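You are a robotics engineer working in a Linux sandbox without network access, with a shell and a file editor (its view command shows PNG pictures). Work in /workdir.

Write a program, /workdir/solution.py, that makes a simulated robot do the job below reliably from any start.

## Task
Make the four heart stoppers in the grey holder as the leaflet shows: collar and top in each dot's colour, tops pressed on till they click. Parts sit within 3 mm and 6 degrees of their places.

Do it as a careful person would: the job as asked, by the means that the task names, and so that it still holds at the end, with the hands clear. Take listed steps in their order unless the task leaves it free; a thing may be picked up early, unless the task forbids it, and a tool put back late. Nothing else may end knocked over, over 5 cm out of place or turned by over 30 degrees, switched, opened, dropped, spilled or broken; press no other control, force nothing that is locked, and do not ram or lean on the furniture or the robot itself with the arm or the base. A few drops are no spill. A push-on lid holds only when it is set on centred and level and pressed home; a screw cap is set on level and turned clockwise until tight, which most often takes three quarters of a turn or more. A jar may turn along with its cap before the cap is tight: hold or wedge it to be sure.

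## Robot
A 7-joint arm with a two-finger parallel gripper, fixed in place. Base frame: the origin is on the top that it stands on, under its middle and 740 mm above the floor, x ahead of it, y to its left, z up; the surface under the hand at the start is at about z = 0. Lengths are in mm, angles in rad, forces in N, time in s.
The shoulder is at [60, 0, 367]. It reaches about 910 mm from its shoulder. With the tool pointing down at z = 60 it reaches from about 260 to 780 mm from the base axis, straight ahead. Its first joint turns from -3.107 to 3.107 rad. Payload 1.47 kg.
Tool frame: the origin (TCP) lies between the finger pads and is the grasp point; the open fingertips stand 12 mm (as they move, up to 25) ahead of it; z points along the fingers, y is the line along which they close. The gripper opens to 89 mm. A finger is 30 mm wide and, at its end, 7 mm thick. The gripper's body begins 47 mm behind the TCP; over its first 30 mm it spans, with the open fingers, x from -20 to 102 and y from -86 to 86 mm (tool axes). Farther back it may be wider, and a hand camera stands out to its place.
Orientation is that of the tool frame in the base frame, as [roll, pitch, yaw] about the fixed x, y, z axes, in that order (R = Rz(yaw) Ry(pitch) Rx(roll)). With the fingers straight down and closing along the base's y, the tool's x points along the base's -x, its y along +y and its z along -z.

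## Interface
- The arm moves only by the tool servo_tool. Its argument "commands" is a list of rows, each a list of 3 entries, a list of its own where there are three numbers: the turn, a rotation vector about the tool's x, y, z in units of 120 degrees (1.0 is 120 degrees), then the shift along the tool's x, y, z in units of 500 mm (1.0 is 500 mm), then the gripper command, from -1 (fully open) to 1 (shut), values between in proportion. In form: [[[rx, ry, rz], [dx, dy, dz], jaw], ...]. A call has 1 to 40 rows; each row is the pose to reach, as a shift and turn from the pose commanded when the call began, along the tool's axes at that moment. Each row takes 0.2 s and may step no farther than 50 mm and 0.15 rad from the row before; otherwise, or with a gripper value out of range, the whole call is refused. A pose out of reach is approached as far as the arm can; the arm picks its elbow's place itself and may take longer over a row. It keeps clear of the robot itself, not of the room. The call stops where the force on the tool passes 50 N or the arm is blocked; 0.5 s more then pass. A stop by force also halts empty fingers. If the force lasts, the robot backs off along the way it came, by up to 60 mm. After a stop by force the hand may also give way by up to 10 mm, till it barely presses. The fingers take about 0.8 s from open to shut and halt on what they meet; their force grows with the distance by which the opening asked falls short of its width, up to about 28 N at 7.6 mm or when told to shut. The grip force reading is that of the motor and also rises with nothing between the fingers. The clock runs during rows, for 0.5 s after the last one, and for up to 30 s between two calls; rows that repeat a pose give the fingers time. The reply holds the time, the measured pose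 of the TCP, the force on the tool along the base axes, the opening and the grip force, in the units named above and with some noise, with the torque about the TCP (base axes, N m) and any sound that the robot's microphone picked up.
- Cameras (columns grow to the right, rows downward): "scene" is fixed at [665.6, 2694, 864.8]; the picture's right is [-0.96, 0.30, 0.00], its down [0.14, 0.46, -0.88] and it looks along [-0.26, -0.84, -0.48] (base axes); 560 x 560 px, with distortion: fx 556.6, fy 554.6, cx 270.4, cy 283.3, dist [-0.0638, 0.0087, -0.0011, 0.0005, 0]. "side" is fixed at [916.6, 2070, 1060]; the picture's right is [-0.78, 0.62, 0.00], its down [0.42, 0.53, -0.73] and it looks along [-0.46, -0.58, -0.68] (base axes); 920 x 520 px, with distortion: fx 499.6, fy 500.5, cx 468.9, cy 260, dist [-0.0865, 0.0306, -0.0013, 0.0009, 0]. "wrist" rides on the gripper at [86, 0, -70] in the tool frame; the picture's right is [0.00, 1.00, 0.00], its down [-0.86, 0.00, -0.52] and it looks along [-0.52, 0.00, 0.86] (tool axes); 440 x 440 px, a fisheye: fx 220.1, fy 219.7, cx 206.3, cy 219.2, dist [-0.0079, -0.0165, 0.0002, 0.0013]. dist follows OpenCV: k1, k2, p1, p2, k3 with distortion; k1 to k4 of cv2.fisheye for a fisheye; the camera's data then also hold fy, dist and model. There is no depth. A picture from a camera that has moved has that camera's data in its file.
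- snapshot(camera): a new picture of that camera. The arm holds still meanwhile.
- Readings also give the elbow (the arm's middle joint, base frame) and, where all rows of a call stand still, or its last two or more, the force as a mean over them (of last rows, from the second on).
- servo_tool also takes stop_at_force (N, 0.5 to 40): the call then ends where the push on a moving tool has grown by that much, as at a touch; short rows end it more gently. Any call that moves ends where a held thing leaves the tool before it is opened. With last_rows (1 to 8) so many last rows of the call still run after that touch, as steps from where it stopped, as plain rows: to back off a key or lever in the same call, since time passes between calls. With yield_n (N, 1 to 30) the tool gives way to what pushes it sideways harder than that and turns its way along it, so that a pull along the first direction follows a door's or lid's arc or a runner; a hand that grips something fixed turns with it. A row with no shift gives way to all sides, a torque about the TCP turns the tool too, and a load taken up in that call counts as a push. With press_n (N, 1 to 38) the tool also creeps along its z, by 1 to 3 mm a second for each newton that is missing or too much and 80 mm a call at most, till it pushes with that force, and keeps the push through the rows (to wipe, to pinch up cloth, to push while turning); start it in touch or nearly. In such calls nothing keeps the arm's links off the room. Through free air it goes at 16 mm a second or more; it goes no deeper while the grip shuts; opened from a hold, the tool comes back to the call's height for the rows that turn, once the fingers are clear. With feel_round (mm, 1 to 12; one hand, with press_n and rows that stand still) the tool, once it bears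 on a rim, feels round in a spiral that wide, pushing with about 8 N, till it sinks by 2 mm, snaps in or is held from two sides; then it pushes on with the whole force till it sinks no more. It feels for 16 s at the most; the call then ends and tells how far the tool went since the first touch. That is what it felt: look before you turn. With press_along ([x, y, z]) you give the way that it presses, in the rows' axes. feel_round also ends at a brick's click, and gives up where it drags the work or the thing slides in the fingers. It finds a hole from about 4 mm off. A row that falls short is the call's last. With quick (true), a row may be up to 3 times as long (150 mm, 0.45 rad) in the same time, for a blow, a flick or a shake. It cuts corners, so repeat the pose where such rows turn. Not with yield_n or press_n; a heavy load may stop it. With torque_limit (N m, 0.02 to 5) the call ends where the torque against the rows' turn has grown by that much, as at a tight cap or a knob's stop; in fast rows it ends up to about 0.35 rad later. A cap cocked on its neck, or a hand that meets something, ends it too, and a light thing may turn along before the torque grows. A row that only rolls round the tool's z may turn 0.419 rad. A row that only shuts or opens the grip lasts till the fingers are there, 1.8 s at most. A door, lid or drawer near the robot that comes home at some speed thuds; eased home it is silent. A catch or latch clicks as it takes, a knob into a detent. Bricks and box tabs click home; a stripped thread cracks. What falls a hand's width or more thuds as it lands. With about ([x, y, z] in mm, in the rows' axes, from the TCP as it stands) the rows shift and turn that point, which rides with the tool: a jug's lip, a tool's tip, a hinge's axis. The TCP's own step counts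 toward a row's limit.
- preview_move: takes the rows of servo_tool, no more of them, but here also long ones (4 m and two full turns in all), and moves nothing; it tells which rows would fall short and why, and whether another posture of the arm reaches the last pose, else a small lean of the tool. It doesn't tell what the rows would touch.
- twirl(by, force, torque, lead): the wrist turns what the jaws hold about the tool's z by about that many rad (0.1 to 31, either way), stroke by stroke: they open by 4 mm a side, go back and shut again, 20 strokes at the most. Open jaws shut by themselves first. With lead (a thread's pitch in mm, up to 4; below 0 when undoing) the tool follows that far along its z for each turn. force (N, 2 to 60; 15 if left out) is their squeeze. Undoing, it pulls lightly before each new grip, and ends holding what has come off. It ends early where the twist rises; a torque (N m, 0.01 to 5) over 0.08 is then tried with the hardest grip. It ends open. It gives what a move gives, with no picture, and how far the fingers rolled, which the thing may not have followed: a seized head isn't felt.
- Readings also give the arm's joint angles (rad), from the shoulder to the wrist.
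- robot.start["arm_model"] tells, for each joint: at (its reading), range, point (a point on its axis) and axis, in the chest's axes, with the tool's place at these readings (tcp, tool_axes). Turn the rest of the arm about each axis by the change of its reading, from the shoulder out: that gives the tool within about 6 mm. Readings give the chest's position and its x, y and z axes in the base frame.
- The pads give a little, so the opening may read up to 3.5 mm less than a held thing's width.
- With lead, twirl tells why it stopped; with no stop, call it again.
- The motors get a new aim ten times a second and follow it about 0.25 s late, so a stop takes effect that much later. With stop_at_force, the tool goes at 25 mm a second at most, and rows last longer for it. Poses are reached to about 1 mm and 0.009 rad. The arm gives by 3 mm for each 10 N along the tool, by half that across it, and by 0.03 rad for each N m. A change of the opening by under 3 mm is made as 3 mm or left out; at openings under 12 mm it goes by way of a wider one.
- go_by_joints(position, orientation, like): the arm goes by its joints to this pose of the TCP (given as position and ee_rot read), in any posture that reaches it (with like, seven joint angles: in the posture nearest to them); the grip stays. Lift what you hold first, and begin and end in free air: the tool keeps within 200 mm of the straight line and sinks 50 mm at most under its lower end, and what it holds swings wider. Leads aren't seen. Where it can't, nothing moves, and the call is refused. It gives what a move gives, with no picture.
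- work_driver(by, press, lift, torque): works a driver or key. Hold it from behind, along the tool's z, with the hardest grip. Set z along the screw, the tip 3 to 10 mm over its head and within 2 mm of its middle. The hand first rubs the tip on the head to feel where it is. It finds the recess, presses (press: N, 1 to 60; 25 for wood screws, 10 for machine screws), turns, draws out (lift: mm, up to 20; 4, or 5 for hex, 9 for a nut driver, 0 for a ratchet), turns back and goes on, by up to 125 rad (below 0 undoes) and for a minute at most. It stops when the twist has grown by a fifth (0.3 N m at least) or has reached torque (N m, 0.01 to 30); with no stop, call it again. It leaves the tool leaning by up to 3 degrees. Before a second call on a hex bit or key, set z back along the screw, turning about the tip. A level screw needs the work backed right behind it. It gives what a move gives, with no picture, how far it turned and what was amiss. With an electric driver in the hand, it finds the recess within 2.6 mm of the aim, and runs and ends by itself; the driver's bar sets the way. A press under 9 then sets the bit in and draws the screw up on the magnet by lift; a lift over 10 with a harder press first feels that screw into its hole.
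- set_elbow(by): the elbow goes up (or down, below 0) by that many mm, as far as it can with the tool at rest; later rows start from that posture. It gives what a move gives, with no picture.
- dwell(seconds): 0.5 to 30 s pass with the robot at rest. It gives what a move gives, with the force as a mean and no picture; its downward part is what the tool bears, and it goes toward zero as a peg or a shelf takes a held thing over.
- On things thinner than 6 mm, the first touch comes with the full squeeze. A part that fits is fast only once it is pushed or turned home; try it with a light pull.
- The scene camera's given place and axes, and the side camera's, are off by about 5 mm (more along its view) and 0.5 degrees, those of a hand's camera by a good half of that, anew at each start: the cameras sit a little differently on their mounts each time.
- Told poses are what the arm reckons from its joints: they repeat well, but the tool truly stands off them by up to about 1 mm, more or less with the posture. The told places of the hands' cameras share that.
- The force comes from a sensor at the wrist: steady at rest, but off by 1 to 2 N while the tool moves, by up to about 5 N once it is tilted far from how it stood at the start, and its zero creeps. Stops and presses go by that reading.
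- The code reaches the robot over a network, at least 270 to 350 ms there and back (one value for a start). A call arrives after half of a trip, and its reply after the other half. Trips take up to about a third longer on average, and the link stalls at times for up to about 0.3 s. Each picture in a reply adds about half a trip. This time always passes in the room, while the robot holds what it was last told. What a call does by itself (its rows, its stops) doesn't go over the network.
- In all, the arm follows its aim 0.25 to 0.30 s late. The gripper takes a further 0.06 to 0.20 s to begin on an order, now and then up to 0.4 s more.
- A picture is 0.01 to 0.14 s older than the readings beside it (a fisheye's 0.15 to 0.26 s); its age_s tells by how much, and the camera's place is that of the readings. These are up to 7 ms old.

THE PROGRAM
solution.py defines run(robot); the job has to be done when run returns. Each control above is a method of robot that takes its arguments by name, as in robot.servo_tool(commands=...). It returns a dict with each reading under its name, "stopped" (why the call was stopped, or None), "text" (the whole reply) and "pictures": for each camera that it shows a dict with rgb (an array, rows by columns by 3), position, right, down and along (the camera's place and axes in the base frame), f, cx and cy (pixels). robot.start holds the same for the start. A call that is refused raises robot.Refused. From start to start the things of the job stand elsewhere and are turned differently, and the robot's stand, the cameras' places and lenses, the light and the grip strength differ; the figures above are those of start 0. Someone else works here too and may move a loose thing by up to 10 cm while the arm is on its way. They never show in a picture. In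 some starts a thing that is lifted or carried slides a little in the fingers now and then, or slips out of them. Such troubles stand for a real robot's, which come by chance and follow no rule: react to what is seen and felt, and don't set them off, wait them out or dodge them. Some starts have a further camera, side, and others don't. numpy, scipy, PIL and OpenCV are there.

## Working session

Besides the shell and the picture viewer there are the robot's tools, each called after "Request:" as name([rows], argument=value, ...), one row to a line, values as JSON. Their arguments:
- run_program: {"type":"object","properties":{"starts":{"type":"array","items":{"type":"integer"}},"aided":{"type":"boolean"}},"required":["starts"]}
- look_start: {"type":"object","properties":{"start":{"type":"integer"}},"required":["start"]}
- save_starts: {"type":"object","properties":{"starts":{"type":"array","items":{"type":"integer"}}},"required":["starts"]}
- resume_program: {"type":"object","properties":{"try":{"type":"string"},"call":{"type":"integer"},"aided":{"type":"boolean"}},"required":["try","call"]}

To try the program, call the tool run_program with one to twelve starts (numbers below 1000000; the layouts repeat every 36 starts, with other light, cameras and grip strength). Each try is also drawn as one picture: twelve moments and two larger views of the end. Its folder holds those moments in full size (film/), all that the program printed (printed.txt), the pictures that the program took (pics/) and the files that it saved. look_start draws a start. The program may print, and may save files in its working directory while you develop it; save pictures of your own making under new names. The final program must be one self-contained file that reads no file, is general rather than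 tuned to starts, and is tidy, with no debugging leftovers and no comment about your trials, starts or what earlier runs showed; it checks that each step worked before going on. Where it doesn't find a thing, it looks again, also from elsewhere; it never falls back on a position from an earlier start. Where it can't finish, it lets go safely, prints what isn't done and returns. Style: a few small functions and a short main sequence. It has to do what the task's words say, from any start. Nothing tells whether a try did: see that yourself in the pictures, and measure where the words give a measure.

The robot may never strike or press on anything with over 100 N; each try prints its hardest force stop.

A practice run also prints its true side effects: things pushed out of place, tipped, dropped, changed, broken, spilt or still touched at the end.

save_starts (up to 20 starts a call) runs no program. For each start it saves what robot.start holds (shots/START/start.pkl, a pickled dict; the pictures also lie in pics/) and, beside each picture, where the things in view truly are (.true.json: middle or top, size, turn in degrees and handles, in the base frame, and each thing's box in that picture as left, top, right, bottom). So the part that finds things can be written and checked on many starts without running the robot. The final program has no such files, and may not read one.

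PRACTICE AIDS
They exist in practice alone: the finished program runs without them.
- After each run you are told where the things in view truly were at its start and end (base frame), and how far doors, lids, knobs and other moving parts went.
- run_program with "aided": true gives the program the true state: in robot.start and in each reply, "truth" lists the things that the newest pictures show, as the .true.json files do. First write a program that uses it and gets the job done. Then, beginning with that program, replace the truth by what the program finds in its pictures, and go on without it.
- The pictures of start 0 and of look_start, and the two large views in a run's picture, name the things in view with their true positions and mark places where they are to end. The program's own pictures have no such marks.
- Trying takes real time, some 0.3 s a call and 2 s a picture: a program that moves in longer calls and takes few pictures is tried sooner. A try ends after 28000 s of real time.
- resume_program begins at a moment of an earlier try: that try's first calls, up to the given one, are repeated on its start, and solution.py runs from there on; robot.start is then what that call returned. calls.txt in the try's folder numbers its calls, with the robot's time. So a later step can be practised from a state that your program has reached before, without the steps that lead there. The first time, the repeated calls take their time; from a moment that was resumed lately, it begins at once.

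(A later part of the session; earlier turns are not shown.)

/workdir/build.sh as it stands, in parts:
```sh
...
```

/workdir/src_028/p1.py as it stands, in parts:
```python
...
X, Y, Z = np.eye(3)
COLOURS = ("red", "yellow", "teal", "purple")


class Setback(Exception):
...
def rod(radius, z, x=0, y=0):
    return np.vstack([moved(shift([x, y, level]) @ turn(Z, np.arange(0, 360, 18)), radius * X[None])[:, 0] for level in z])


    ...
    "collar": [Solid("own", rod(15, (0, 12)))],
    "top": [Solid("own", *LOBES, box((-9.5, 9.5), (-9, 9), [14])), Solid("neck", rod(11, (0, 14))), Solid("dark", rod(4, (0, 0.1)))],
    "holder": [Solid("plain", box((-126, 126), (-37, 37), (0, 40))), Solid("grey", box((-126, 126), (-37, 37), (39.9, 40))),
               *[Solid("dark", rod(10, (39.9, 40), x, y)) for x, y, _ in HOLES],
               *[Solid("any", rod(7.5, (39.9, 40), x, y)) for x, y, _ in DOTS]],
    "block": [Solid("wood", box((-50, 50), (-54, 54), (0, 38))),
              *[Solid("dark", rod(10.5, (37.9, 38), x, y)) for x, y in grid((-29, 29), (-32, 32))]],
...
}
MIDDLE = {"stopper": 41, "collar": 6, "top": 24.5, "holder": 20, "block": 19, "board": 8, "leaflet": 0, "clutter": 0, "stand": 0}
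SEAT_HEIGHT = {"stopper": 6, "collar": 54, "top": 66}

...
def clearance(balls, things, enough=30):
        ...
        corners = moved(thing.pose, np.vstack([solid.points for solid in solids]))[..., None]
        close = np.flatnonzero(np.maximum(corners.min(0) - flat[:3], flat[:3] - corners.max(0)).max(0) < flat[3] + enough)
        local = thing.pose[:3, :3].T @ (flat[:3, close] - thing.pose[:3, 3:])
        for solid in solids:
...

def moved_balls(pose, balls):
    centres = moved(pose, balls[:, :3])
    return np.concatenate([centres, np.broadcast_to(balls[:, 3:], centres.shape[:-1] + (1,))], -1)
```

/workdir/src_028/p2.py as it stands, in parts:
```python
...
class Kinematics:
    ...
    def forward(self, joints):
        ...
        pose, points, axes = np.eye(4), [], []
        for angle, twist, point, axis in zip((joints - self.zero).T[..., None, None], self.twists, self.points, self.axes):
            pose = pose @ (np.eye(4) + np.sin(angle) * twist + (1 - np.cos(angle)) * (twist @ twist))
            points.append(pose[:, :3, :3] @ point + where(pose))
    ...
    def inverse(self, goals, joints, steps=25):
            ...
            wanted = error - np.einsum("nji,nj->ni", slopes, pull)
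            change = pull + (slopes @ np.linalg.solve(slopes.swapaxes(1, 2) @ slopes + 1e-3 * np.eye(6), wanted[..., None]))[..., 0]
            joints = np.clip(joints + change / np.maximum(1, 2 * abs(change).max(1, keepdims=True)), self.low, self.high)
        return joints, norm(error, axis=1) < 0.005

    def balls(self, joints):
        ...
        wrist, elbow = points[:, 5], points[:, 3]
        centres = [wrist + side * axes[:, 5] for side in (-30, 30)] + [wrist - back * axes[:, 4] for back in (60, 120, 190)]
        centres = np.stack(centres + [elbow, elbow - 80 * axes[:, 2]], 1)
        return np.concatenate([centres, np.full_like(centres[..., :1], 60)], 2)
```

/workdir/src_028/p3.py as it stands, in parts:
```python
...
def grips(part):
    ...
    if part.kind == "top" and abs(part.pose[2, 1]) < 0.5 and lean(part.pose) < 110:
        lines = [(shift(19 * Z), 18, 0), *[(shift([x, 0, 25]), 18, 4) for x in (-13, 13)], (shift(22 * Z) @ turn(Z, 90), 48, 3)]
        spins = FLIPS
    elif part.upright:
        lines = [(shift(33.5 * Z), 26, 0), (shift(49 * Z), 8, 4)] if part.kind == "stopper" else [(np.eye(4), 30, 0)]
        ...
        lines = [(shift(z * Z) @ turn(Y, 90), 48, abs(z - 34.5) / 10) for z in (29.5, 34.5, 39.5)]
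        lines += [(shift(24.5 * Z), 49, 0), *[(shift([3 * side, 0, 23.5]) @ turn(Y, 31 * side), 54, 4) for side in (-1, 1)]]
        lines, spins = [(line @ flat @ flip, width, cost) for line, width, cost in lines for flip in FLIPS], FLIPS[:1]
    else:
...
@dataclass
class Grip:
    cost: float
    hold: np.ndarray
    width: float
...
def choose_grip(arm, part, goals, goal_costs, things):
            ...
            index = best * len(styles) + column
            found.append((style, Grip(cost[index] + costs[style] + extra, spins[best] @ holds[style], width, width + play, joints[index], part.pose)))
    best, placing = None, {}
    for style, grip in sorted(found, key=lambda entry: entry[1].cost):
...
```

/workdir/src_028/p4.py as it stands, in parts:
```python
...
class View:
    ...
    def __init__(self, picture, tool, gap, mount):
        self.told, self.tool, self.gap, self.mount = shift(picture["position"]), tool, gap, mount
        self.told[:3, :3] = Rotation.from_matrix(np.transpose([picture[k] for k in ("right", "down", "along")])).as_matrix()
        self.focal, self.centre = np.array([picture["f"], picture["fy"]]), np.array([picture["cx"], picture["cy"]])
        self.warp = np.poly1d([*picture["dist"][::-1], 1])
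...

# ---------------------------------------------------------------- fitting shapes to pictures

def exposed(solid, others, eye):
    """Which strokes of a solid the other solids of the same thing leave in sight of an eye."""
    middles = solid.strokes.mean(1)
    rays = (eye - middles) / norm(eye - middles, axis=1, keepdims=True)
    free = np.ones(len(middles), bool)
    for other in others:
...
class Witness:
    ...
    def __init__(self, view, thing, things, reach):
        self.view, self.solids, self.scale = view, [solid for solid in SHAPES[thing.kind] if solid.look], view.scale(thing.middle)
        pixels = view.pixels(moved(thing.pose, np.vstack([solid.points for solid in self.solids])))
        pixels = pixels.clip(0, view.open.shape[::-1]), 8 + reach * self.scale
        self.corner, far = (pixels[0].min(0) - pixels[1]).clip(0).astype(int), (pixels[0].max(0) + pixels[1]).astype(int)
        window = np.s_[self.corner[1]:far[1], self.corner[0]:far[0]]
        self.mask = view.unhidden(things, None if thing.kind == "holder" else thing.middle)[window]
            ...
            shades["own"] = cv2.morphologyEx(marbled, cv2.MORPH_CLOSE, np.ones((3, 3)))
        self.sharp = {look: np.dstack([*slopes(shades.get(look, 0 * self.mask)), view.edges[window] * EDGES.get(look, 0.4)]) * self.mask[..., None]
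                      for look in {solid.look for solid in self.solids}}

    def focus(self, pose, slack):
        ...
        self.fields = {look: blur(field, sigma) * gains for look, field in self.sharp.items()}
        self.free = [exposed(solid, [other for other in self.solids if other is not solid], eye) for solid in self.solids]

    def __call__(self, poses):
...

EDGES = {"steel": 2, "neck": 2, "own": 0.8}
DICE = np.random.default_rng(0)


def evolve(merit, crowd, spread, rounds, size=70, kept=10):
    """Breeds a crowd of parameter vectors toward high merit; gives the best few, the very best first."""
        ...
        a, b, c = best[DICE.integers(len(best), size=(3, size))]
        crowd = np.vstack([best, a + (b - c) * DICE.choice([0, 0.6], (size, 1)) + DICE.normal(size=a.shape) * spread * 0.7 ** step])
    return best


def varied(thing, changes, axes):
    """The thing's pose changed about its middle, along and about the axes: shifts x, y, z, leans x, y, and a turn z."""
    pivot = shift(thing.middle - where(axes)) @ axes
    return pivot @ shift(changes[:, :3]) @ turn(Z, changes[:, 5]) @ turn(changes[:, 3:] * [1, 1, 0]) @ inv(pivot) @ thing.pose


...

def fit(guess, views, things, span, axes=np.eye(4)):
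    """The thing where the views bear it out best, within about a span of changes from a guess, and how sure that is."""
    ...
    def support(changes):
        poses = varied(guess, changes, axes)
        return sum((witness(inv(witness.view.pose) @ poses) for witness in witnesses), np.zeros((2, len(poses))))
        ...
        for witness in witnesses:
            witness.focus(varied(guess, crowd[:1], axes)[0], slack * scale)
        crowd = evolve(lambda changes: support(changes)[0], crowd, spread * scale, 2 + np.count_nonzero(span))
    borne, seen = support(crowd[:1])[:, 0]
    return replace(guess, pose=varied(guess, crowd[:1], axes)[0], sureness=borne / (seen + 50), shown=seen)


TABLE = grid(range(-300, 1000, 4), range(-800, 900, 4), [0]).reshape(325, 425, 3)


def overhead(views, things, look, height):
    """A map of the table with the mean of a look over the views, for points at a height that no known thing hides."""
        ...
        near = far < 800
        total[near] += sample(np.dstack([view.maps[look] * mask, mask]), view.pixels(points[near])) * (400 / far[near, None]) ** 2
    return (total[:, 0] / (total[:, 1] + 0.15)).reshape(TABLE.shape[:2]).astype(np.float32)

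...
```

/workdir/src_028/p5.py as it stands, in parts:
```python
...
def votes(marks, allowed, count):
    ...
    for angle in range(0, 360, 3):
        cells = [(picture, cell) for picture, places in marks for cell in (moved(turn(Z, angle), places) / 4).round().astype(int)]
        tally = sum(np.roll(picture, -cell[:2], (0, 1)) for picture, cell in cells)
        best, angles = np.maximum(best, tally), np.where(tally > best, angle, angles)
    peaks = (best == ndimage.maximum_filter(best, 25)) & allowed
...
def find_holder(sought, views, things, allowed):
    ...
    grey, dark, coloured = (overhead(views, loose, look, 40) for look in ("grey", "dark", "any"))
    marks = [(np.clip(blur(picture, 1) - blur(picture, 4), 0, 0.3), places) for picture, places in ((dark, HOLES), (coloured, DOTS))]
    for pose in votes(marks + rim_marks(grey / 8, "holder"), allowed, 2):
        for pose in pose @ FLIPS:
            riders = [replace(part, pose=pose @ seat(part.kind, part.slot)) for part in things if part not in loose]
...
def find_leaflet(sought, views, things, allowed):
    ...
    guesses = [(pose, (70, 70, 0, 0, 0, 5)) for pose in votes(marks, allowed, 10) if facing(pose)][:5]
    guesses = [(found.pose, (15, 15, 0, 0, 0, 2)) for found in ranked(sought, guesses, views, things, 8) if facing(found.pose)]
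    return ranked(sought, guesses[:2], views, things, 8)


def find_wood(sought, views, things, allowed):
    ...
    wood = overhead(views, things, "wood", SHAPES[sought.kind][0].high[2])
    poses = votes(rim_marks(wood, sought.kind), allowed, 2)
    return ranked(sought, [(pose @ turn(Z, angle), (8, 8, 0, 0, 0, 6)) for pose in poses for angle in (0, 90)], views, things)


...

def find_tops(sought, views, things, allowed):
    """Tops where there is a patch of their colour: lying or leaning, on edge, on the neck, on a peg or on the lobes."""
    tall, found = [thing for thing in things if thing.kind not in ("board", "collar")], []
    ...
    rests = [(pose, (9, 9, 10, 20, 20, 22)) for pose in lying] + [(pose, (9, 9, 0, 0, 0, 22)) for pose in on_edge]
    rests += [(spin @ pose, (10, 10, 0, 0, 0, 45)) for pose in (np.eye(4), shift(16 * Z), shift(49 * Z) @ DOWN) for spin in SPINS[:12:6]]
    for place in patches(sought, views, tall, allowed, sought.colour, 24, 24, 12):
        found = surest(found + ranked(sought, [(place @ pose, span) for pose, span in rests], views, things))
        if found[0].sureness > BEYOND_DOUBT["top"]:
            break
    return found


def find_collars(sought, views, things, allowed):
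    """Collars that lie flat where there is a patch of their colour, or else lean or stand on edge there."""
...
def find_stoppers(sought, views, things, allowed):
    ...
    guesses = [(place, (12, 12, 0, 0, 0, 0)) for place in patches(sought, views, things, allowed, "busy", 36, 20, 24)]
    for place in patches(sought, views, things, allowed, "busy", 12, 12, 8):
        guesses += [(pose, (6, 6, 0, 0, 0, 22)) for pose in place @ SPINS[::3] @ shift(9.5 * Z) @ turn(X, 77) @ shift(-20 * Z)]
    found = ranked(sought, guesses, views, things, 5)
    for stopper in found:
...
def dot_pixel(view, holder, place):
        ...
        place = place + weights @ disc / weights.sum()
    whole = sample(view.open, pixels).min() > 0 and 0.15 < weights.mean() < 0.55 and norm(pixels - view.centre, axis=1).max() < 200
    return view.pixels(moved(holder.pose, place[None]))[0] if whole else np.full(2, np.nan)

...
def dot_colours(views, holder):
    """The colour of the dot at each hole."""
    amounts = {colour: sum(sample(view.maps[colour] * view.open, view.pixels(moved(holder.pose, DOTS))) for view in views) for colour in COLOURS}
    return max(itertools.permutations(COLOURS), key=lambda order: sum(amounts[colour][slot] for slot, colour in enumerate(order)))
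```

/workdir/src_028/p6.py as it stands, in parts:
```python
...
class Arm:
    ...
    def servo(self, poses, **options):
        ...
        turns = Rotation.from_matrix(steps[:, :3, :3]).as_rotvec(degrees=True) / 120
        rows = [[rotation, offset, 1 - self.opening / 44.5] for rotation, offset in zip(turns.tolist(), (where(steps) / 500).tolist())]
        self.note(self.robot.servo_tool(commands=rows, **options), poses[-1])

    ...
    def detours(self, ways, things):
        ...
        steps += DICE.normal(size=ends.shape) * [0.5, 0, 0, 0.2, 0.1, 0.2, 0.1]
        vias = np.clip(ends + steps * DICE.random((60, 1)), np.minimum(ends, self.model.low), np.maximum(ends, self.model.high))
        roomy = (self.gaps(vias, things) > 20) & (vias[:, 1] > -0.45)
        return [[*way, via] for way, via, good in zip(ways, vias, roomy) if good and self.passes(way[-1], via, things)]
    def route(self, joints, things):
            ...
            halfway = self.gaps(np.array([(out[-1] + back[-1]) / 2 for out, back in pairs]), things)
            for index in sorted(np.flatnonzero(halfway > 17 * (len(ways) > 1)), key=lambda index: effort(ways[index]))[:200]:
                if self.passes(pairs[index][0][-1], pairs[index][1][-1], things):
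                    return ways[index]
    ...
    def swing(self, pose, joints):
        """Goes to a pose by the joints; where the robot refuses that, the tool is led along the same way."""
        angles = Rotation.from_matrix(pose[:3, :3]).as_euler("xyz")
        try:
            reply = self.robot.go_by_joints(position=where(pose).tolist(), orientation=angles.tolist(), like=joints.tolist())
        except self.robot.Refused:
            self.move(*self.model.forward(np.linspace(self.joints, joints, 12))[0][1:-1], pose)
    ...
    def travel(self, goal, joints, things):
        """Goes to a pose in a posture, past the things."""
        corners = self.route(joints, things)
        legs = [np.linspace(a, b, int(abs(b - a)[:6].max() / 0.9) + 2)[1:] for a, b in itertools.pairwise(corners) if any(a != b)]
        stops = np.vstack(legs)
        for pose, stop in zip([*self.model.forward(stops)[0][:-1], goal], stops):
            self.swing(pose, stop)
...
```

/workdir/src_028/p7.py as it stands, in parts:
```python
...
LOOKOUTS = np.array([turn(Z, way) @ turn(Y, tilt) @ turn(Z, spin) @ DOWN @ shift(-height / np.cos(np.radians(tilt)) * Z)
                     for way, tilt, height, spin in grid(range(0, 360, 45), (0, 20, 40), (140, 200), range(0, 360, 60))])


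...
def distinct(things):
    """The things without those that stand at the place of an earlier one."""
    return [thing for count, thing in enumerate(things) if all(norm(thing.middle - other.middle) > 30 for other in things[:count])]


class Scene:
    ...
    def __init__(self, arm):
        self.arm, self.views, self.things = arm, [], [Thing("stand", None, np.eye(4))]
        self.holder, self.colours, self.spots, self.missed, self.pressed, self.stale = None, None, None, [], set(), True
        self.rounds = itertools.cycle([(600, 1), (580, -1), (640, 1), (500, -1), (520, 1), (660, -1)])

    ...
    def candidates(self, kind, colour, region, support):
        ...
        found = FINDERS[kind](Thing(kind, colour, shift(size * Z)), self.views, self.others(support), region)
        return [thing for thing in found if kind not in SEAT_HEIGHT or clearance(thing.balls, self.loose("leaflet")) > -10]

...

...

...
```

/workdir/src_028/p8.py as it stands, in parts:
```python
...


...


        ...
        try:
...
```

```bash
cd /workdir; cat > ed1.py <<'EOF'
import re
def sub(n, old, new):
    f=f'src/p{n}.py'; s=open(f).read()
    assert s.count(old)==1,(n,old,s.count(old))
    open(f,'w').write(s.replace(old,new))

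# ---- p1
sub(1,'''COLOURS = ("red", "yellow", "teal", "purple")
''','''COLOURS = ("red", "yellow", "teal", "purple")
DICE = np.random.default_rng(0)
''')
sub(1,'''    return np.vstack([moved(shift([x, y, level]) @ turn(Z, np.arange(0, 360, 18)), radius * X[None])[:, 0] for level in z])
''','''    circle = radius * turn(Z, np.arange(0, 360, 18))[:, :3, 0]
    return np.vstack([circle + [x, y, level] for level in z])
''')
sub(1,'''    "top": [Solid("own", *LOBES, box((-9.5, 9.5), (-9, 9), [14])), Solid("neck", rod(11, (0, 14))), Solid("dark", rod(4, (0, 0.1)))],
    "holder": [Solid("plain", box((-126, 126), (-37, 37), (0, 40))), Solid("grey", box((-126, 126), (-37, 37), (39.9, 40))),
''','''    "top": [Solid("own", *LOBES, box((-9.5, 9.5), (-9, 9), [14])),
            Solid("neck", rod(11, (0, 14))), Solid("dark", rod(4, (0, 0.1)))],
    "holder": [Solid("plain", box((-126, 126), (-37, 37), (0, 40))),
               Solid("grey", box((-126, 126), (-37, 37), (39.9, 40))),
''')
sub(1,'''MIDDLE = {"stopper": 41, "collar": 6, "top": 24.5, "holder": 20, "block": 19, "board": 8, "leaflet": 0, "clutter": 0, "stand": 0}
''','''MIDDLE = dict.fromkeys(SHAPES, 0) | {"stopper": 41, "collar": 6, "top": 24.5, "holder": 20, "block": 19, "board": 8}
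''')
sub(1,'''        close = np.flatnonzero(np.maximum(corners.min(0) - flat[:3], flat[:3] - corners.max(0)).max(0) < flat[3] + enough)
''','''        outside = np.maximum(corners.min(0) - flat[:3], flat[:3] - corners.max(0)).max(0)
        close = np.flatnonzero(outside < flat[3] + enough)
''')
sub(1,'''def moved_balls(pose, balls):
''','''def moved_balls(pose, balls):
''')

# ---- p2
sub(2,'''        for angle, twist, point, axis in zip((joints - self.zero).T[..., None, None], self.twists, self.points, self.axes):
''','''        angles = (joints - self.zero).T[..., None, None]
        for angle, twist, point, axis in zip(angles, self.twists, self.points, self.axes):
''')
sub(2,'''            change = pull + (slopes @ np.linalg.solve(slopes.swapaxes(1, 2) @ slopes + 1e-3 * np.eye(6), wanted[..., None]))[..., 0]
            joints = np.clip(joints + change / np.maximum(1, 2 * abs(change).max(1, keepdims=True)), self.low, self.high)
''','''            damped = slopes.swapaxes(1, 2) @ slopes + 1e-3 * np.eye(6)
            change = pull + (slopes @ np.linalg.solve(damped, wanted[..., None]))[..., 0]
            change /= np.maximum(1, 2 * abs(change).max(1, keepdims=True))
            joints = np.clip(joints + change, self.low, self.high)
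''')
sub(2,'''        centres = [wrist + side * axes[:, 5] for side in (-30, 30)] + [wrist - back * axes[:, 4] for back in (60, 120, 190)]
''','''        centres = [wrist + side * axes[:, 5] for side in (-30, 30)]
        centres += [wrist - back * axes[:, 4] for back in (60, 120, 190)]
''')

# ---- p3
sub(3,'''        lines = [(shift(19 * Z), 18, 0), *[(shift([x, 0, 25]), 18, 4) for x in (-13, 13)], (shift(22 * Z) @ turn(Z, 90), 48, 3)]
        spins = FLIPS
''','''        lines = [(shift(19 * Z), 18, 0), *[(shift([x, 0, 25]), 18, 4) for x in (-13, 13)]]
        lines, spins = lines + [(shift(22 * Z) @ turn(Z, 90), 48, 3)], FLIPS
''')
sub(3,'''        lines += [(shift(24.5 * Z), 49, 0), *[(shift([3 * side, 0, 23.5]) @ turn(Y, 31 * side), 54, 4) for side in (-1, 1)]]
''','''        lines += [(shift(24.5 * Z), 49, 0)]
        lines += [(shift([3 * side, 0, 23.5]) @ turn(Y, 31 * side), 54, 4) for side in (-1, 1)]
''')
sub(3,'''            found.append((style, Grip(cost[index] + costs[style] + extra, spins[best] @ holds[style], width, width + play, joints[index], part.pose)))
''','''            total, hold = cost[index] + costs[style] + extra, spins[best] @ holds[style]
            found.append((style, Grip(total, hold, width, width + play, joints[index], part.pose)))
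''')
sub(3,'''class Grip:
''','''class Grip:
    """A way to take a part: the tool's pose in the part's frame, the posture above it, and how the part then lay."""
''')

# ---- p4
sub(4,'''        self.told[:3, :3] = Rotation.from_matrix(np.transpose([picture[k] for k in ("right", "down", "along")])).as_matrix()
''','''        axes = np.transpose([picture["right"], picture["down"], picture["along"]])
        self.told[:3, :3] = Rotation.from_matrix(axes).as_matrix()
''')
sub(4,'''EDGES = {"steel": 2, "neck": 2, "own": 0.8}
DICE = np.random.default_rng(0)


''','')
sub(4,'''TABLE = grid(range(-300, 1000, 4), range(-800, 900, 4), [0]).reshape(325, 425, 3)


''','')
sub(4,'''fitting shapes to pictures

''','''fitting shapes to pictures

EDGES = {"steel": 2, "neck": 2, "own": 0.8}
TABLE = grid(range(-300, 1000, 4), range(-800, 900, 4), [0]).reshape(325, 425, 3)


''')
sub(4,'''        self.view, self.solids, self.scale = view, [solid for solid in SHAPES[thing.kind] if solid.look], view.scale(thing.middle)
        pixels = view.pixels(moved(thing.pose, np.vstack([solid.points for solid in self.solids])))
        pixels = pixels.clip(0, view.open.shape[::-1]), 8 + reach * self.scale
        self.corner, far = (pixels[0].min(0) - pixels[1]).clip(0).astype(int), (pixels[0].max(0) + pixels[1]).astype(int)
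''','''        self.view, self.scale = view, view.scale(thing.middle)
        self.solids = [solid for solid in SHAPES[thing.kind] if solid.look]
        pixels = view.pixels(moved(thing.pose, np.vstack([solid.points for solid in self.solids])))
        pixels, margin = pixels.clip(0, view.open.shape[::-1]), 8 + reach * self.scale
        self.corner, far = (pixels.min(0) - margin).clip(0).astype(int), (pixels.max(0) + margin).astype(int)
''')
sub(4,'''        self.sharp = {look: np.dstack([*slopes(shades.get(look, 0 * self.mask)), view.edges[window] * EDGES.get(look, 0.4)]) * self.mask[..., None]
                      for look in {solid.look for solid in self.solids}}
''','''        self.sharp = {}
        for look in {solid.look for solid in self.solids}:
            layers = [*slopes(shades.get(look, 0 * self.mask)), view.edges[window] * EDGES.get(look, 0.4)]
            self.sharp[look] = np.dstack(layers) * self.mask[..., None]
''')
sub(4,'''        self.free = [exposed(solid, [other for other in self.solids if other is not solid], eye) for solid in self.solids]
''','''        self.free = [exposed(solid, set(self.solids) - {solid}, eye) for solid in self.solids]
''')
sub(4,'''        crowd = np.vstack([best, a + (b - c) * DICE.choice([0, 0.6], (size, 1)) + DICE.normal(size=a.shape) * spread * 0.7 ** step])
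''','''        crossed = a + (b - c) * DICE.choice([0, 0.6], (size, 1))
        crowd = np.vstack([best, crossed + DICE.normal(size=a.shape) * spread * 0.7 ** step])
''')
sub(4,'''def varied(thing, changes, axes):
    """The thing's pose changed about its middle, along and about the axes: shifts x, y, z, leans x, y, and a turn z."""
    pivot = shift(thing.middle - where(axes)) @ axes
    return pivot @ shift(changes[:, :3]) @ turn(Z, changes[:, 5]) @ turn(changes[:, 3:] * [1, 1, 0]) @ inv(pivot) @ thing.pose
''','''def varied(thing, changes):
    """The thing's pose changed about its middle: shifts along x, y and z, leans about x and y, and a turn about z."""
    turns = turn(Z, changes[:, 5]) @ turn(changes[:, 3:] * [1, 1, 0])
    return shift(thing.middle + changes[:, :3]) @ turns @ shift(-thing.middle) @ thing.pose
''')
sub(4,'def fit(guess, views, things, span, axes=np.eye(4)):','def fit(guess, views, things, span):')
sub(4,'poses = varied(guess, changes, axes)','poses = varied(guess, changes)')
sub(4,'witness.focus(varied(guess, crowd[:1], axes)[0]','witness.focus(varied(guess, crowd[:1])[0]')
sub(4,'pose=varied(guess, crowd[:1], axes)[0]','pose=varied(guess, crowd[:1])[0]')
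sub(4,'''        total[near] += sample(np.dstack([view.maps[look] * mask, mask]), view.pixels(points[near])) * (400 / far[near, None]) ** 2
''','''        values = sample(np.dstack([view.maps[look] * mask, mask]), view.pixels(points[near]))
        total[near] += values * (400 / far[near, None]) ** 2
''')

# ---- p5
sub(5,'''        cells = [(picture, cell) for picture, places in marks for cell in (moved(turn(Z, angle), places) / 4).round().astype(int)]
        tally = sum(np.roll(picture, -cell[:2], (0, 1)) for picture, cell in cells)
''','''        tally = sum(np.roll(picture, -cell[:2], (0, 1)) for picture, places in marks
                    for cell in (moved(turn(Z, angle), places) / 4).round().astype(int))
''')
sub(5,'''    marks = [(np.clip(blur(picture, 1) - blur(picture, 4), 0, 0.3), places) for picture, places in ((dark, HOLES), (coloured, DOTS))]
''','''    marks = [(np.clip(blur(picture, 1) - blur(picture, 4), 0, 0.3), places)
             for picture, places in ((dark, HOLES), (coloured, DOTS))]
''')
sub(5,'''    guesses = [(found.pose, (15, 15, 0, 0, 0, 2)) for found in ranked(sought, guesses, views, things, 8) if facing(found.pose)]
    return ranked(sought, guesses[:2], views, things, 8)
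''','''    poses = [found.pose for found in ranked(sought, guesses, views, things, 8) if facing(found.pose)]
    return ranked(sought, [(pose, (15, 15, 0, 0, 0, 2)) for pose in poses[:2]], views, things, 8)
''')
sub(5,'''    poses = votes(rim_marks(wood, sought.kind), allowed, 2)
    return ranked(sought, [(pose @ turn(Z, angle), (8, 8, 0, 0, 0, 6)) for pose in poses for angle in (0, 90)], views, things)
''','''    poses = [pose @ turn(Z, angle) for pose in votes(rim_marks(wood, sought.kind), allowed, 2) for angle in (0, 90)]
    return ranked(sought, [(pose, (8, 8, 0, 0, 0, 6)) for pose in poses], views, things)
''')
sub(5,'''def find_tops(sought, views, things, allowed):
''','''def colour_amounts(views, points, things=()):
    """How much of each colour the views show at each of the points, where the things don't hide them."""
    shown = [(view.maps, view.unhidden(things, points.mean(0)), view.pixels(points)) for view in views]
    return {colour: sum(sample(maps[colour] * mask, pixels) for maps, mask, pixels in shown) for colour in COLOURS}


def main_colour(top, views, things):
    """The colour that most of a top has; its veins have others."""
    body = moved(top.pose, grid(range(-16, 17, 4), (-6, 0, 6), range(24, 45, 4)))
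    amounts = colour_amounts(telling(views, top, 4), body, things)
    return max(COLOURS, key=lambda colour: np.sum(amounts[colour]))


def find_tops(sought, views, things, allowed):
''')
sub(5,'''    rests += [(spin @ pose, (10, 10, 0, 0, 0, 45)) for pose in (np.eye(4), shift(16 * Z), shift(49 * Z) @ DOWN) for spin in SPINS[:12:6]]
    for place in patches(sought, views, tall, allowed, sought.colour, 24, 24, 12):
        found = surest(found + ranked(sought, [(place @ pose, span) for pose, span in rests], views, things))
        if found[0].sureness > BEYOND_DOUBT["top"]:
            break
    return found
''','''    rests += [(spin @ pose, (10, 10, 0, 0, 0, 45))
              for pose in (np.eye(4), shift(16 * Z), shift(49 * Z) @ DOWN) for spin in SPINS[:12:6]]
    for place in patches(sought, views, tall, allowed, sought.colour, 24, 24, 12):
        fitted = ranked(sought, [(place @ pose, span) for pose, span in rests], views, things)
        found += [top for top in fitted[:3] if main_colour(top, views, things) == sought.colour]
        if any(top.sureness > BEYOND_DOUBT["top"] for top in found):
            break
    return surest(found)
''')
sub(5,'''    for place in patches(sought, views, things, allowed, "busy", 12, 12, 8):
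        guesses += [(pose, (6, 6, 0, 0, 0, 22)) for pose in place @ SPINS[::3] @ shift(9.5 * Z) @ turn(X, 77) @ shift(-20 * Z)]
''','''    lying = SPINS[::3] @ shift(9.5 * Z) @ turn(X, 77) @ shift(-20 * Z)
    for place in patches(sought, views, things, allowed, "busy", 12, 12, 8):
        guesses += [(pose, (6, 6, 0, 0, 0, 22)) for pose in place @ lying]
''')
sub(5,'''    whole = sample(view.open, pixels).min() > 0 and 0.15 < weights.mean() < 0.55 and norm(pixels - view.centre, axis=1).max() < 200
''','''    in_sight = sample(view.open, pixels).min() > 0 and norm(pixels - view.centre, axis=1).max() < 200
    whole = in_sight and 0.15 < weights.mean() < 0.55
''')
sub(5,'''    amounts = {colour: sum(sample(view.maps[colour] * view.open, view.pixels(moved(holder.pose, DOTS))) for view in views) for colour in COLOURS}
    return max(itertools.permutations(COLOURS), key=lambda order: sum(amounts[colour][slot] for slot, colour in enumerate(order)))
''','''    amounts = colour_amounts(views, moved(holder.pose, DOTS))
    return max(itertools.permutations(COLOURS),
               key=lambda order: sum(amounts[colour][slot] for slot, colour in enumerate(order)))
''')

# ---- p6
sub(6,'''        rows = [[rotation, offset, 1 - self.opening / 44.5] for rotation, offset in zip(turns.tolist(), (where(steps) / 500).tolist())]
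''','''        rows = [[*row, 1 - self.opening / 44.5] for row in zip(turns.tolist(), (where(steps) / 500).tolist())]
''')
sub(6,'''        vias = np.clip(ends + steps * DICE.random((60, 1)), np.minimum(ends, self.model.low), np.maximum(ends, self.model.high))
''','''        limits = np.minimum(ends, self.model.low), np.maximum(ends, self.model.high)
        vias = np.clip(ends + steps * DICE.random((60, 1)), *limits)
''')
sub(6,'''            for index in sorted(np.flatnonzero(halfway > 17 * (len(ways) > 1)), key=lambda index: effort(ways[index]))[:200]:
''','''            hopeful = np.flatnonzero(halfway > 17 * (len(ways) > 1))
            for index in sorted(hopeful, key=lambda index: effort(ways[index]))[:200]:
''')
sub(6,'''        angles = Rotation.from_matrix(pose[:3, :3]).as_euler("xyz")
        try:
            reply = self.robot.go_by_joints(position=where(pose).tolist(), orientation=angles.tolist(), like=joints.tolist())
''','''        angles = Rotation.from_matrix(pose[:3, :3]).as_euler("xyz").tolist()
        try:
            reply = self.robot.go_by_joints(position=where(pose).tolist(), orientation=angles, like=joints.tolist())
''')
sub(6,'''        corners = self.route(joints, things)
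        legs = [np.linspace(a, b, int(abs(b - a)[:6].max() / 0.9) + 2)[1:] for a, b in itertools.pairwise(corners) if any(a != b)]
        stops = np.vstack(legs)
''','''        legs = itertools.pairwise(self.route(joints, things))
        stops = np.vstack([np.linspace(a, b, int(abs(b - a)[:6].max() / 0.9) + 2)[1:] for a, b in legs if any(a != b)])
''')

# ---- p7
sub(7,'''                     for way, tilt, height, spin in grid(range(0, 360, 45), (0, 20, 40), (140, 200), range(0, 360, 60))])
''','''                     for way in range(0, 360, 45) for tilt in (0, 20, 40)
                     for height in (140, 200) for spin in range(0, 360, 60)])
''')
sub(7,'''    return [thing for count, thing in enumerate(things) if all(norm(thing.middle - other.middle) > 30 for other in things[:count])]
''','''    return [thing for count, thing in enumerate(things)
            if all(norm(thing.middle - other.middle) > 30 for other in things[:count])]
''')
sub(7,'''        return [thing for thing in found if kind not in SEAT_HEIGHT or clearance(thing.balls, self.loose("leaflet")) > -10]
''','''        leaflets = self.loose("leaflet") if kind in SEAT_HEIGHT else []
        return [thing for thing in found if clearance(thing.balls, leaflets) > -10]
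''')
sub(7,'''        supports = [thing for thing in self.things if thing.kind in ("holder", "block", "board") and kind in SEAT_HEIGHT]
''','''        supports = self.loose("holder") + self.loose("block") + self.loose("board") if kind in SEAT_HEIGHT else []
''')
sub(7,'''            self.tour([pose for pose in poses if not self.holder or way != side or norm(where(pose) - self.holder.middle) < 600])
''','''            if self.holder and way == side:
                poses = poses[norm(where(poses) - self.holder.middle, axis=1) < 600]
            self.tour(poses)
''')
sub(7,'''        found = fit(part, telling(self.views, part, 4), self.others(part), (1.5, 1.5, 2, 0, 0, 4 * (part.kind == "top")))
''','''        span = (1.5, 1.5, 2, 0, 0, 4 if part.kind == "top" else 0)
        found = fit(part, telling(self.views, part, 4), self.others(part), span)
''')
sub(7,'''            leaflet.pose = fit(leaflet, telling(self.views, leaflet, 8), self.others(leaflet), (15, 15, 0, 0, 0, 2)).pose
''','''            leaflet.pose = self.refit(leaflet, telling(self.views, leaflet, 8), 15).pose
''')
sub(7,'''turns = {"holder": 1.5, "top": 8}''','''turns = {"holder": 1.5, "leaflet": 2, "top": 8}''')
sub(7,'''        self.things += [Thing("clutter", None, shift(place)) for place in blobs(coloured, 30, apart & (blur(coloured, 2) > 0.3), 8)]
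''','''        clutter = blobs(coloured, 30, apart & (blur(coloured, 2) > 0.3), 8)
        self.things += [Thing("clutter", None, shift(place)) for place in clutter]
''')
sub(7,'''        """A few places on the bare table, near the holder and the part, with room round them and far from what was missed."""
''','''        """A few roomy places on the bare table, near the holder and the part, and far from what was missed."""
''')
sub(7,'''        costs, chosen = norm(self.spots - self.holder.middle, axis=1) + norm(self.spots - part.middle, axis=1) / 3 - 8 * room, []
''','''        costs = norm(self.spots - self.holder.middle, axis=1) + norm(self.spots - part.middle, axis=1) / 3 - 8 * room
        chosen = []
''')
sub(7,'''            shown = norm(view.pixels(thing.middle[None]) - view.centre) < 0.8 * view.focal[0] and norm(thing.middle - point) < 220
            doubted = any(norm(thing.middle - other.middle) < 8 for other in self.missed)
            if shown and not doubted and thing.kind in SURE and thing.slot is None:
''','''            near = thing.kind in SURE and thing.slot is None and norm(thing.middle - point) < 220
            shown = norm(view.pixels(thing.middle[None]) - view.centre) < 0.8 * view.focal[0]
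            doubted = any(norm(thing.middle - other.middle) < 8 for other in self.missed)
            if near and shown and not doubted:
''')
sub(7,'''        self.holder, self.colours, self.spots, self.missed, self.pressed, self.stale = None, None, None, [], set(), True
''','''        self.holder, self.colours, self.spots = None, None, None
        self.missed, self.pressed, self.stale = [], set(), True
''')

# ---- p8
sub(8,'''PECKS = [radius * turn(Z, angle)[:3, 0] for radius, step in ((0, 360), (1.7, 60), (0, 360), (3.3, 30)) for angle in range(0, 360, step)]
''','''PECKS = [radius * turn(Z, angle)[:3, 0]
         for radius, step in ((0, 360), (1.7, 60), (0, 360), (3.3, 30)) for angle in range(0, 360, step)]
''')
sub(8,'''    return poses, np.minimum(rate(scene.arm, poses @ holds[handy], widths[handy] + 18, scene.others(part), way_back)[0], 8)
''','''    costs, _ = rate(scene.arm, poses @ holds[handy], widths[handy] + 18, scene.others(part), way_back)
    return poses, np.minimum(costs, 8)
''')
sub(8,'''    goals += [(shift(spot) @ spin, detour + 4 * (part.kind == "stopper"), None) for spot in spots for spin in SPINS[::2]]
''','''    standing = detour + 4 * (part.kind == "stopper")
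    goals += [(shift(spot) @ spin, standing, None) for spot in spots for spin in SPINS[::2]]
''')
sub(8,'''    scene, setbacks = Scene(Arm(robot)), 0
    for _ in range(80):
        try:
            if setbacks > 20 or work(scene):
                break
        except Setback as setback:
''','''    scene, setbacks = Scene(Arm(robot)), 0
    for _ in range(80):
        try:
            if setbacks > 10 or work(scene):
                break
            setbacks = 0
        except Setback as setback:
''')
EOF
python ed1.py && ./build.sh dev && cat src/p[1-8].py | awk 'length>120' ; grep -n "axes=\|, axes)" src/p[4-8].py; sed -n 1,200p mock.py | head -120
```

```text
1521 solution.py
# offline flow test: mock.py [-e] layouts   (-e injects slips and moves); no vision, crude contacts
import pickle,sys,time,traceback,numpy as np
from data import LAY
from world import things_from
src=''.join(open(f'/workdir/src/p{i}.py').read() for i in range(1,9)); exec(compile(src,'solution.py','exec'))
np.set_printoptions(precision=1,suppress=True,linewidth=200)
EV='-e' in sys.argv; VERB='-v' in sys.argv
def world(l):
    ts=list(LAY[l])
    if l==0: ts.append(dict(name='stopper leaflet',centre=[799,56,133],yaw=-134,tilt=0))
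    if l in(8,31): ts.append(dict(name='stopper leaflet',centre=[547,585,133] if l==31 else [573,592,133],yaw=0,tilt=0))
    th=things_from(ts,globals()); H=[t for t in th if t.kind=='holder'][0]; B=([t for t in th if t.kind=='block']+[H])[0]
    for t in th:
        if t.kind=='stopper' and not t.upright:
            c=where(t.pose@shift(36*Z)); t.pose=shift(c)@turn(Z,bearing(c-B.middle))@turn(Y,77)@shift(-36*Z)
    return th,H
class Robot:
    class Refused(Exception): pass
    def __init__(s,l):
        s.start=pickle.load(open(f'/workdir/shots/{l}/start.pkl','rb')); s.K=Kinematics(s.start); s.q=np.array(s.start['joint angles']); s.T=s.K.forward(s.q[None])[0][0]
        s.th,s.H=world(l); s.gap=89; s.held=None; s.rng=np.random.default_rng(l); s.n=0; s.picks=0; s.down=set()
    def reply(s,stopped=None,text=''):
        s.n+=1
        if s.held: s.held.pose=s.T@s.rel
        return {'position':where(s.T),'ee_rot':Rotation.from_matrix(s.T[:3,:3]).as_euler('xyz'),'joint angles':s.q,'finger_gap':s.gap,'stopped':stopped,'text':text}
    def floor(s,p):
        for k in range(4):
            z=s.H.pose@seat(p.kind,k)
            if norm((where(z)-where(p.pose))[:2])<2: return z[2,3]-p.pose[2,3]
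        return -p.balls[:,2].min()
    def go_by_joints(s,position,orientation,like):
        s.T=shift(position); s.T[:3,:3]=Rotation.from_euler('xyz',orientation).as_matrix(); s.q=np.array(like)
        if EV and s.held and s.rng.random()<0.05:
            p=s.held; s.held=None; s.gap=0; c=s.took.copy(); p.pose=shift([*s.rng.uniform(-9,9,2),0])@c; print('   slip',p); return s.reply('left')
        if EV and s.rng.random()<0.01:
            p=s.rng.choice([t for t in s.th if t is not s.held and t.kind in('holder','stopper','collar') and t.pose[2,3]<1]); d=shift([*s.rng.uniform(-15,15,2),0]); print('   moved',p)
            for t in s.th:
                if t is p or p is s.H and t is not s.held and abs(moved(inv(p.pose),t.middle[None])[0]/[130,30,1e3]).max()<1 and t.kind in SEAT_HEIGHT and t.pose[2,3]>3: t.new=d@t.pose
            for t in s.th: t.pose=t.__dict__.pop('new',t.pose)
        return s.reply()
    def servo_tool(s,commands,stop_at_force=None):
        assert 1<=len(commands)<=40; T0=s.T; last=np.eye(4); stop=None; text=''
        for r,d,j in commands:
            step=shift(np.array(d)*500)@turn(np.array(r)*120); assert norm(where(step)-where(last))<=50 and -1<=j<=1; last=step; was=s.T; s.T=T0@step
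            want=(1-j)*44.5
            if s.held:
                s.held.pose=s.T@s.rel; f=s.floor(s.held)
                if want>s.gap+3: s.held.pose=shift(f*Z)@s.held.pose; s.held=None
                elif f>0.2 and s.T[2,3]<was[2,3]:
                    s.T=shift(f*Z)@s.T; stop='touch'; text='heard: snap' if (stop_at_force or 0)>20 and s.rng.random()<.7 else ''; break
            elif want<s.gap:
                tip=where(s.T@shift(15*Z)); p=min([t for t in s.th if t.kind in SEAT_HEIGHT],key=lambda t:norm(t.middle-tip))
                if norm(p.middle-tip)<32 and want==0:
                    y=moved(inv(s.T),p.balls[:,:3])[:,1]; s.gap=s.width; s.held=p; s.rel=inv(s.T)@p.pose; s.took=p.pose; s.picks+=1
            elif s.gap==0 and stop_at_force and stop_at_force>=30 and s.T[2,3]<139: s.T=was; stop='touch'; break
            if not s.held: s.gap=want
        q,ok=s.K.inverse(s.T[None],s.q[None]); s.q=q[0]
        if not ok[0]: print('   UNREACHABLE',where(s.T))
        return s.reply(stop,text)
class V:
    def __init__(s,a): s.pose=a.pose@shift(CAMERA); s.centre=np.zeros(2); s.focal=np.ones(2)
    def pixels(s,p): return np.zeros((len(p),2))
Arm.look=lambda a:V(a)
def fit(g,views,things,span,axes=None):
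    t=min([t for t in R.th if t.kind==g.kind and t.colour==g.colour],key=lambda t:norm(t.middle-g.middle))
    return replace(g,pose=t.pose,sureness=1,shown=500) if norm(t.middle-g.middle)<max(span[:3])+4 else replace(g,sureness=0,shown=500)
def finder(g,views,things,allowed):
    if g.pose[2,3]: return []
    return [replace(g,pose=t.pose,sureness=1) for t in R.th if t.kind==g.kind and t.colour==g.colour and not any(o.kind==t.kind and norm(o.middle-t.middle)<5 for o in things)]
for k in FINDERS: FINDERS[k]=finder
find_tops=finder; telling=lambda v,t,c:v[-c:]; calibrate=lambda *a:0; dot_colours=lambda *a:COLOURS
def map_table(s):
    P=TABLE[::8,::8].reshape(-1,3); L=s.loose('leaflet')[0]; loc=moved(inv(L.pose),P)
    s.spots=P[(abs(norm(P-SHOULDER,axis=1)-455)<165)&(loc[:,1]>-520)&(abs(loc[:,0])<520)]
Scene.map_table=map_table
_pick=pick
def pick(s,p,g):
    R.width=g.width
    if VERB or g.cost>9: print('   pick',p,p.middle,f'cost {g.cost:.1f} w{g.width}/{g.opening} tilt {lean(p.pose@g.hold@DOWN):.0f}',flush=True)
    _pick(s,p,g)
_route=Arm.route
def route(a,j,th):
    try:
        t=time.time(); r=_route(a,j,th)
        if VERB and len(r)>3 or len(r)>5: print('   route',a.load,where(a.model.forward(r)[0]).round().astype(int).tolist(),f'{time.time()-t:.1f}')
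        return r
    except Setback:
        E=np.array([a.joints,j]); print('   no route',a.load,E.round(2).tolist(),where(a.model.forward(E)[0]).round().tolist(),a.gaps(E,th),flush=True); raise
Arm.route=route
for l in [int(a) for a in sys.argv[1:] if a[0]!='-']:
    R=Robot(l); t0=time.time(); print('layout',l,flush=True)
    try: run(R)
    except Exception: traceback.print_exc(limit=-3)
    print('   picks',R.picks,'calls',R.n,'t',round(time.time()-t0),flush=True)
```

```bash
cd /workdir; export OMP_NUM_THREADS=1 OPENBLAS_NUM_THREADS=1; cat > t62.py <<'EOF'
import sys,re,time
from rp import *
np.set_printoptions(precision=0,suppress=True)
for run in sys.argv[1:]:
    try: M=metas(run)
    except Exception: continue
    L=open(run+'/log.txt').read()
    n=int(re.search(r'p(\d+)\]   find block',L).group(1)); done=int(re.search(r'p(\d+)\] survey done',L).group(1))
    sc=scene_at(run,done+1,M); sc.things=[t for t in sc.things if t.kind not in('top','stopper','clutter')]
    sc.views=[view_at(run,k,M,M[done+1]['mount']) for k in range(1,n+1)]
    truth={}
    for k in range(n,0,-1):
        for o in M[k]['truth']: truth.setdefault(o['name'],o['centre'])
    t0=time.time(); row=[]
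    for c in COLOURS:
        f=sc.search('top',c); sc.things+=f; tr=truth.get(c+' heart top')
        row.append(f"{c} "+(f"{f[0].sureness:.2f} err {norm(f[0].middle-tr):.0f}" if f and tr else 'NONE' if not f else 'notruth'))
    print(run[5:],' | '.join(row),f'{time.time()-t0:.0f}s',flush=True)
EOF
R=(runs/029_* runs/028_*); (timeout 570 python t62.py ${R[@]:0:6} & timeout 570 python t62.py ${R[@]:6}; wait)
```

```text
029_start134 red 0.92 err 2 | yellow 0.91 err 1 | teal 0.77 err 1 | purple 0.76 err 1 20s
028_start127 red 0.85 err 2 | yellow 0.89 err 3 | teal 0.64 err 3 | purple 0.79 err 2 27s
029_start135 red 0.84 err 1 | yellow 0.84 err 1 | teal 0.75 err 1 | purple 0.74 err 3 30s
028_start128 red 1.06 err 2 | yellow 0.84 err 2 | teal 0.89 err 1 | purple 0.59 err 2 24s
029_start136 red 0.84 err 1 | yellow 0.67 err 1 | teal 0.85 err 1 | purple 0.77 err 1 31s
028_start130 red 1.07 err 1 | yellow 0.92 err 1 | teal 0.86 err 1 | purple 0.75 err 1 32s
029_start138 red 0.84 err 1 | yellow 0.98 err 1 | teal 0.88 err 1 | purple 0.87 err 2 21s
029_start140 red 0.79 err 1 | yellow 0.82 err 2 | teal 0.77 err 1 | purple 0.70 err 2 26s
028_start131 red 1.03 err 2 | yellow 0.94 err 2 | teal 0.74 err 1 | purple 0.64 err 2 49s
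029_start141 red 1.01 err 2 | yellow 0.77 err 3 | teal 0.85 err 1 | purple 0.92 err 1 28s
028_start132 red 0.73 err 1 | yellow 0.88 err 2 | teal 0.80 err 2 | purple 0.90 err 1 65s
028_start133 red 0.84 err 2 | yellow 0.90 err 1 | teal 0.84 err 2 | purple 0.92 err 1 25s
```

```bash
cd /workdir; export OMP_NUM_THREADS=1 OPENBLAS_NUM_THREADS=1; (python mock.py 3 28 & python mock.py -e 12; wait) 2>&1 | tail -30
```

```text
layout 12
layout 3
   moved yellow collar
   pick red top [211. -46.  26.] cost 11.4 w49/67 tilt 30
   pick teal top [ 180. -192.   10.] cost 10.1 w48/66 tilt 17
All four heart stoppers are made.
   picks 16 calls 286 t 47
layout 28
   slip yellow collar
Setback: the yellow collar left the fingers
   slip yellow collar
Setback: the yellow collar left the fingers
   moved holder
   moved holder
Setback: the holder is no longer where it was
   slip purple top
Setback: the purple top left the fingers
All four heart stoppers are made.
   picks 21 calls 424 t 65
   pick red top [280. -16.  18.] cost 9.7 w48/66 tilt 19
   pick purple top [448. 274.  18.] cost 12.0 w48/66 tilt 6
All four heart stoppers are made.
   picks 17 calls 304 t 44
```

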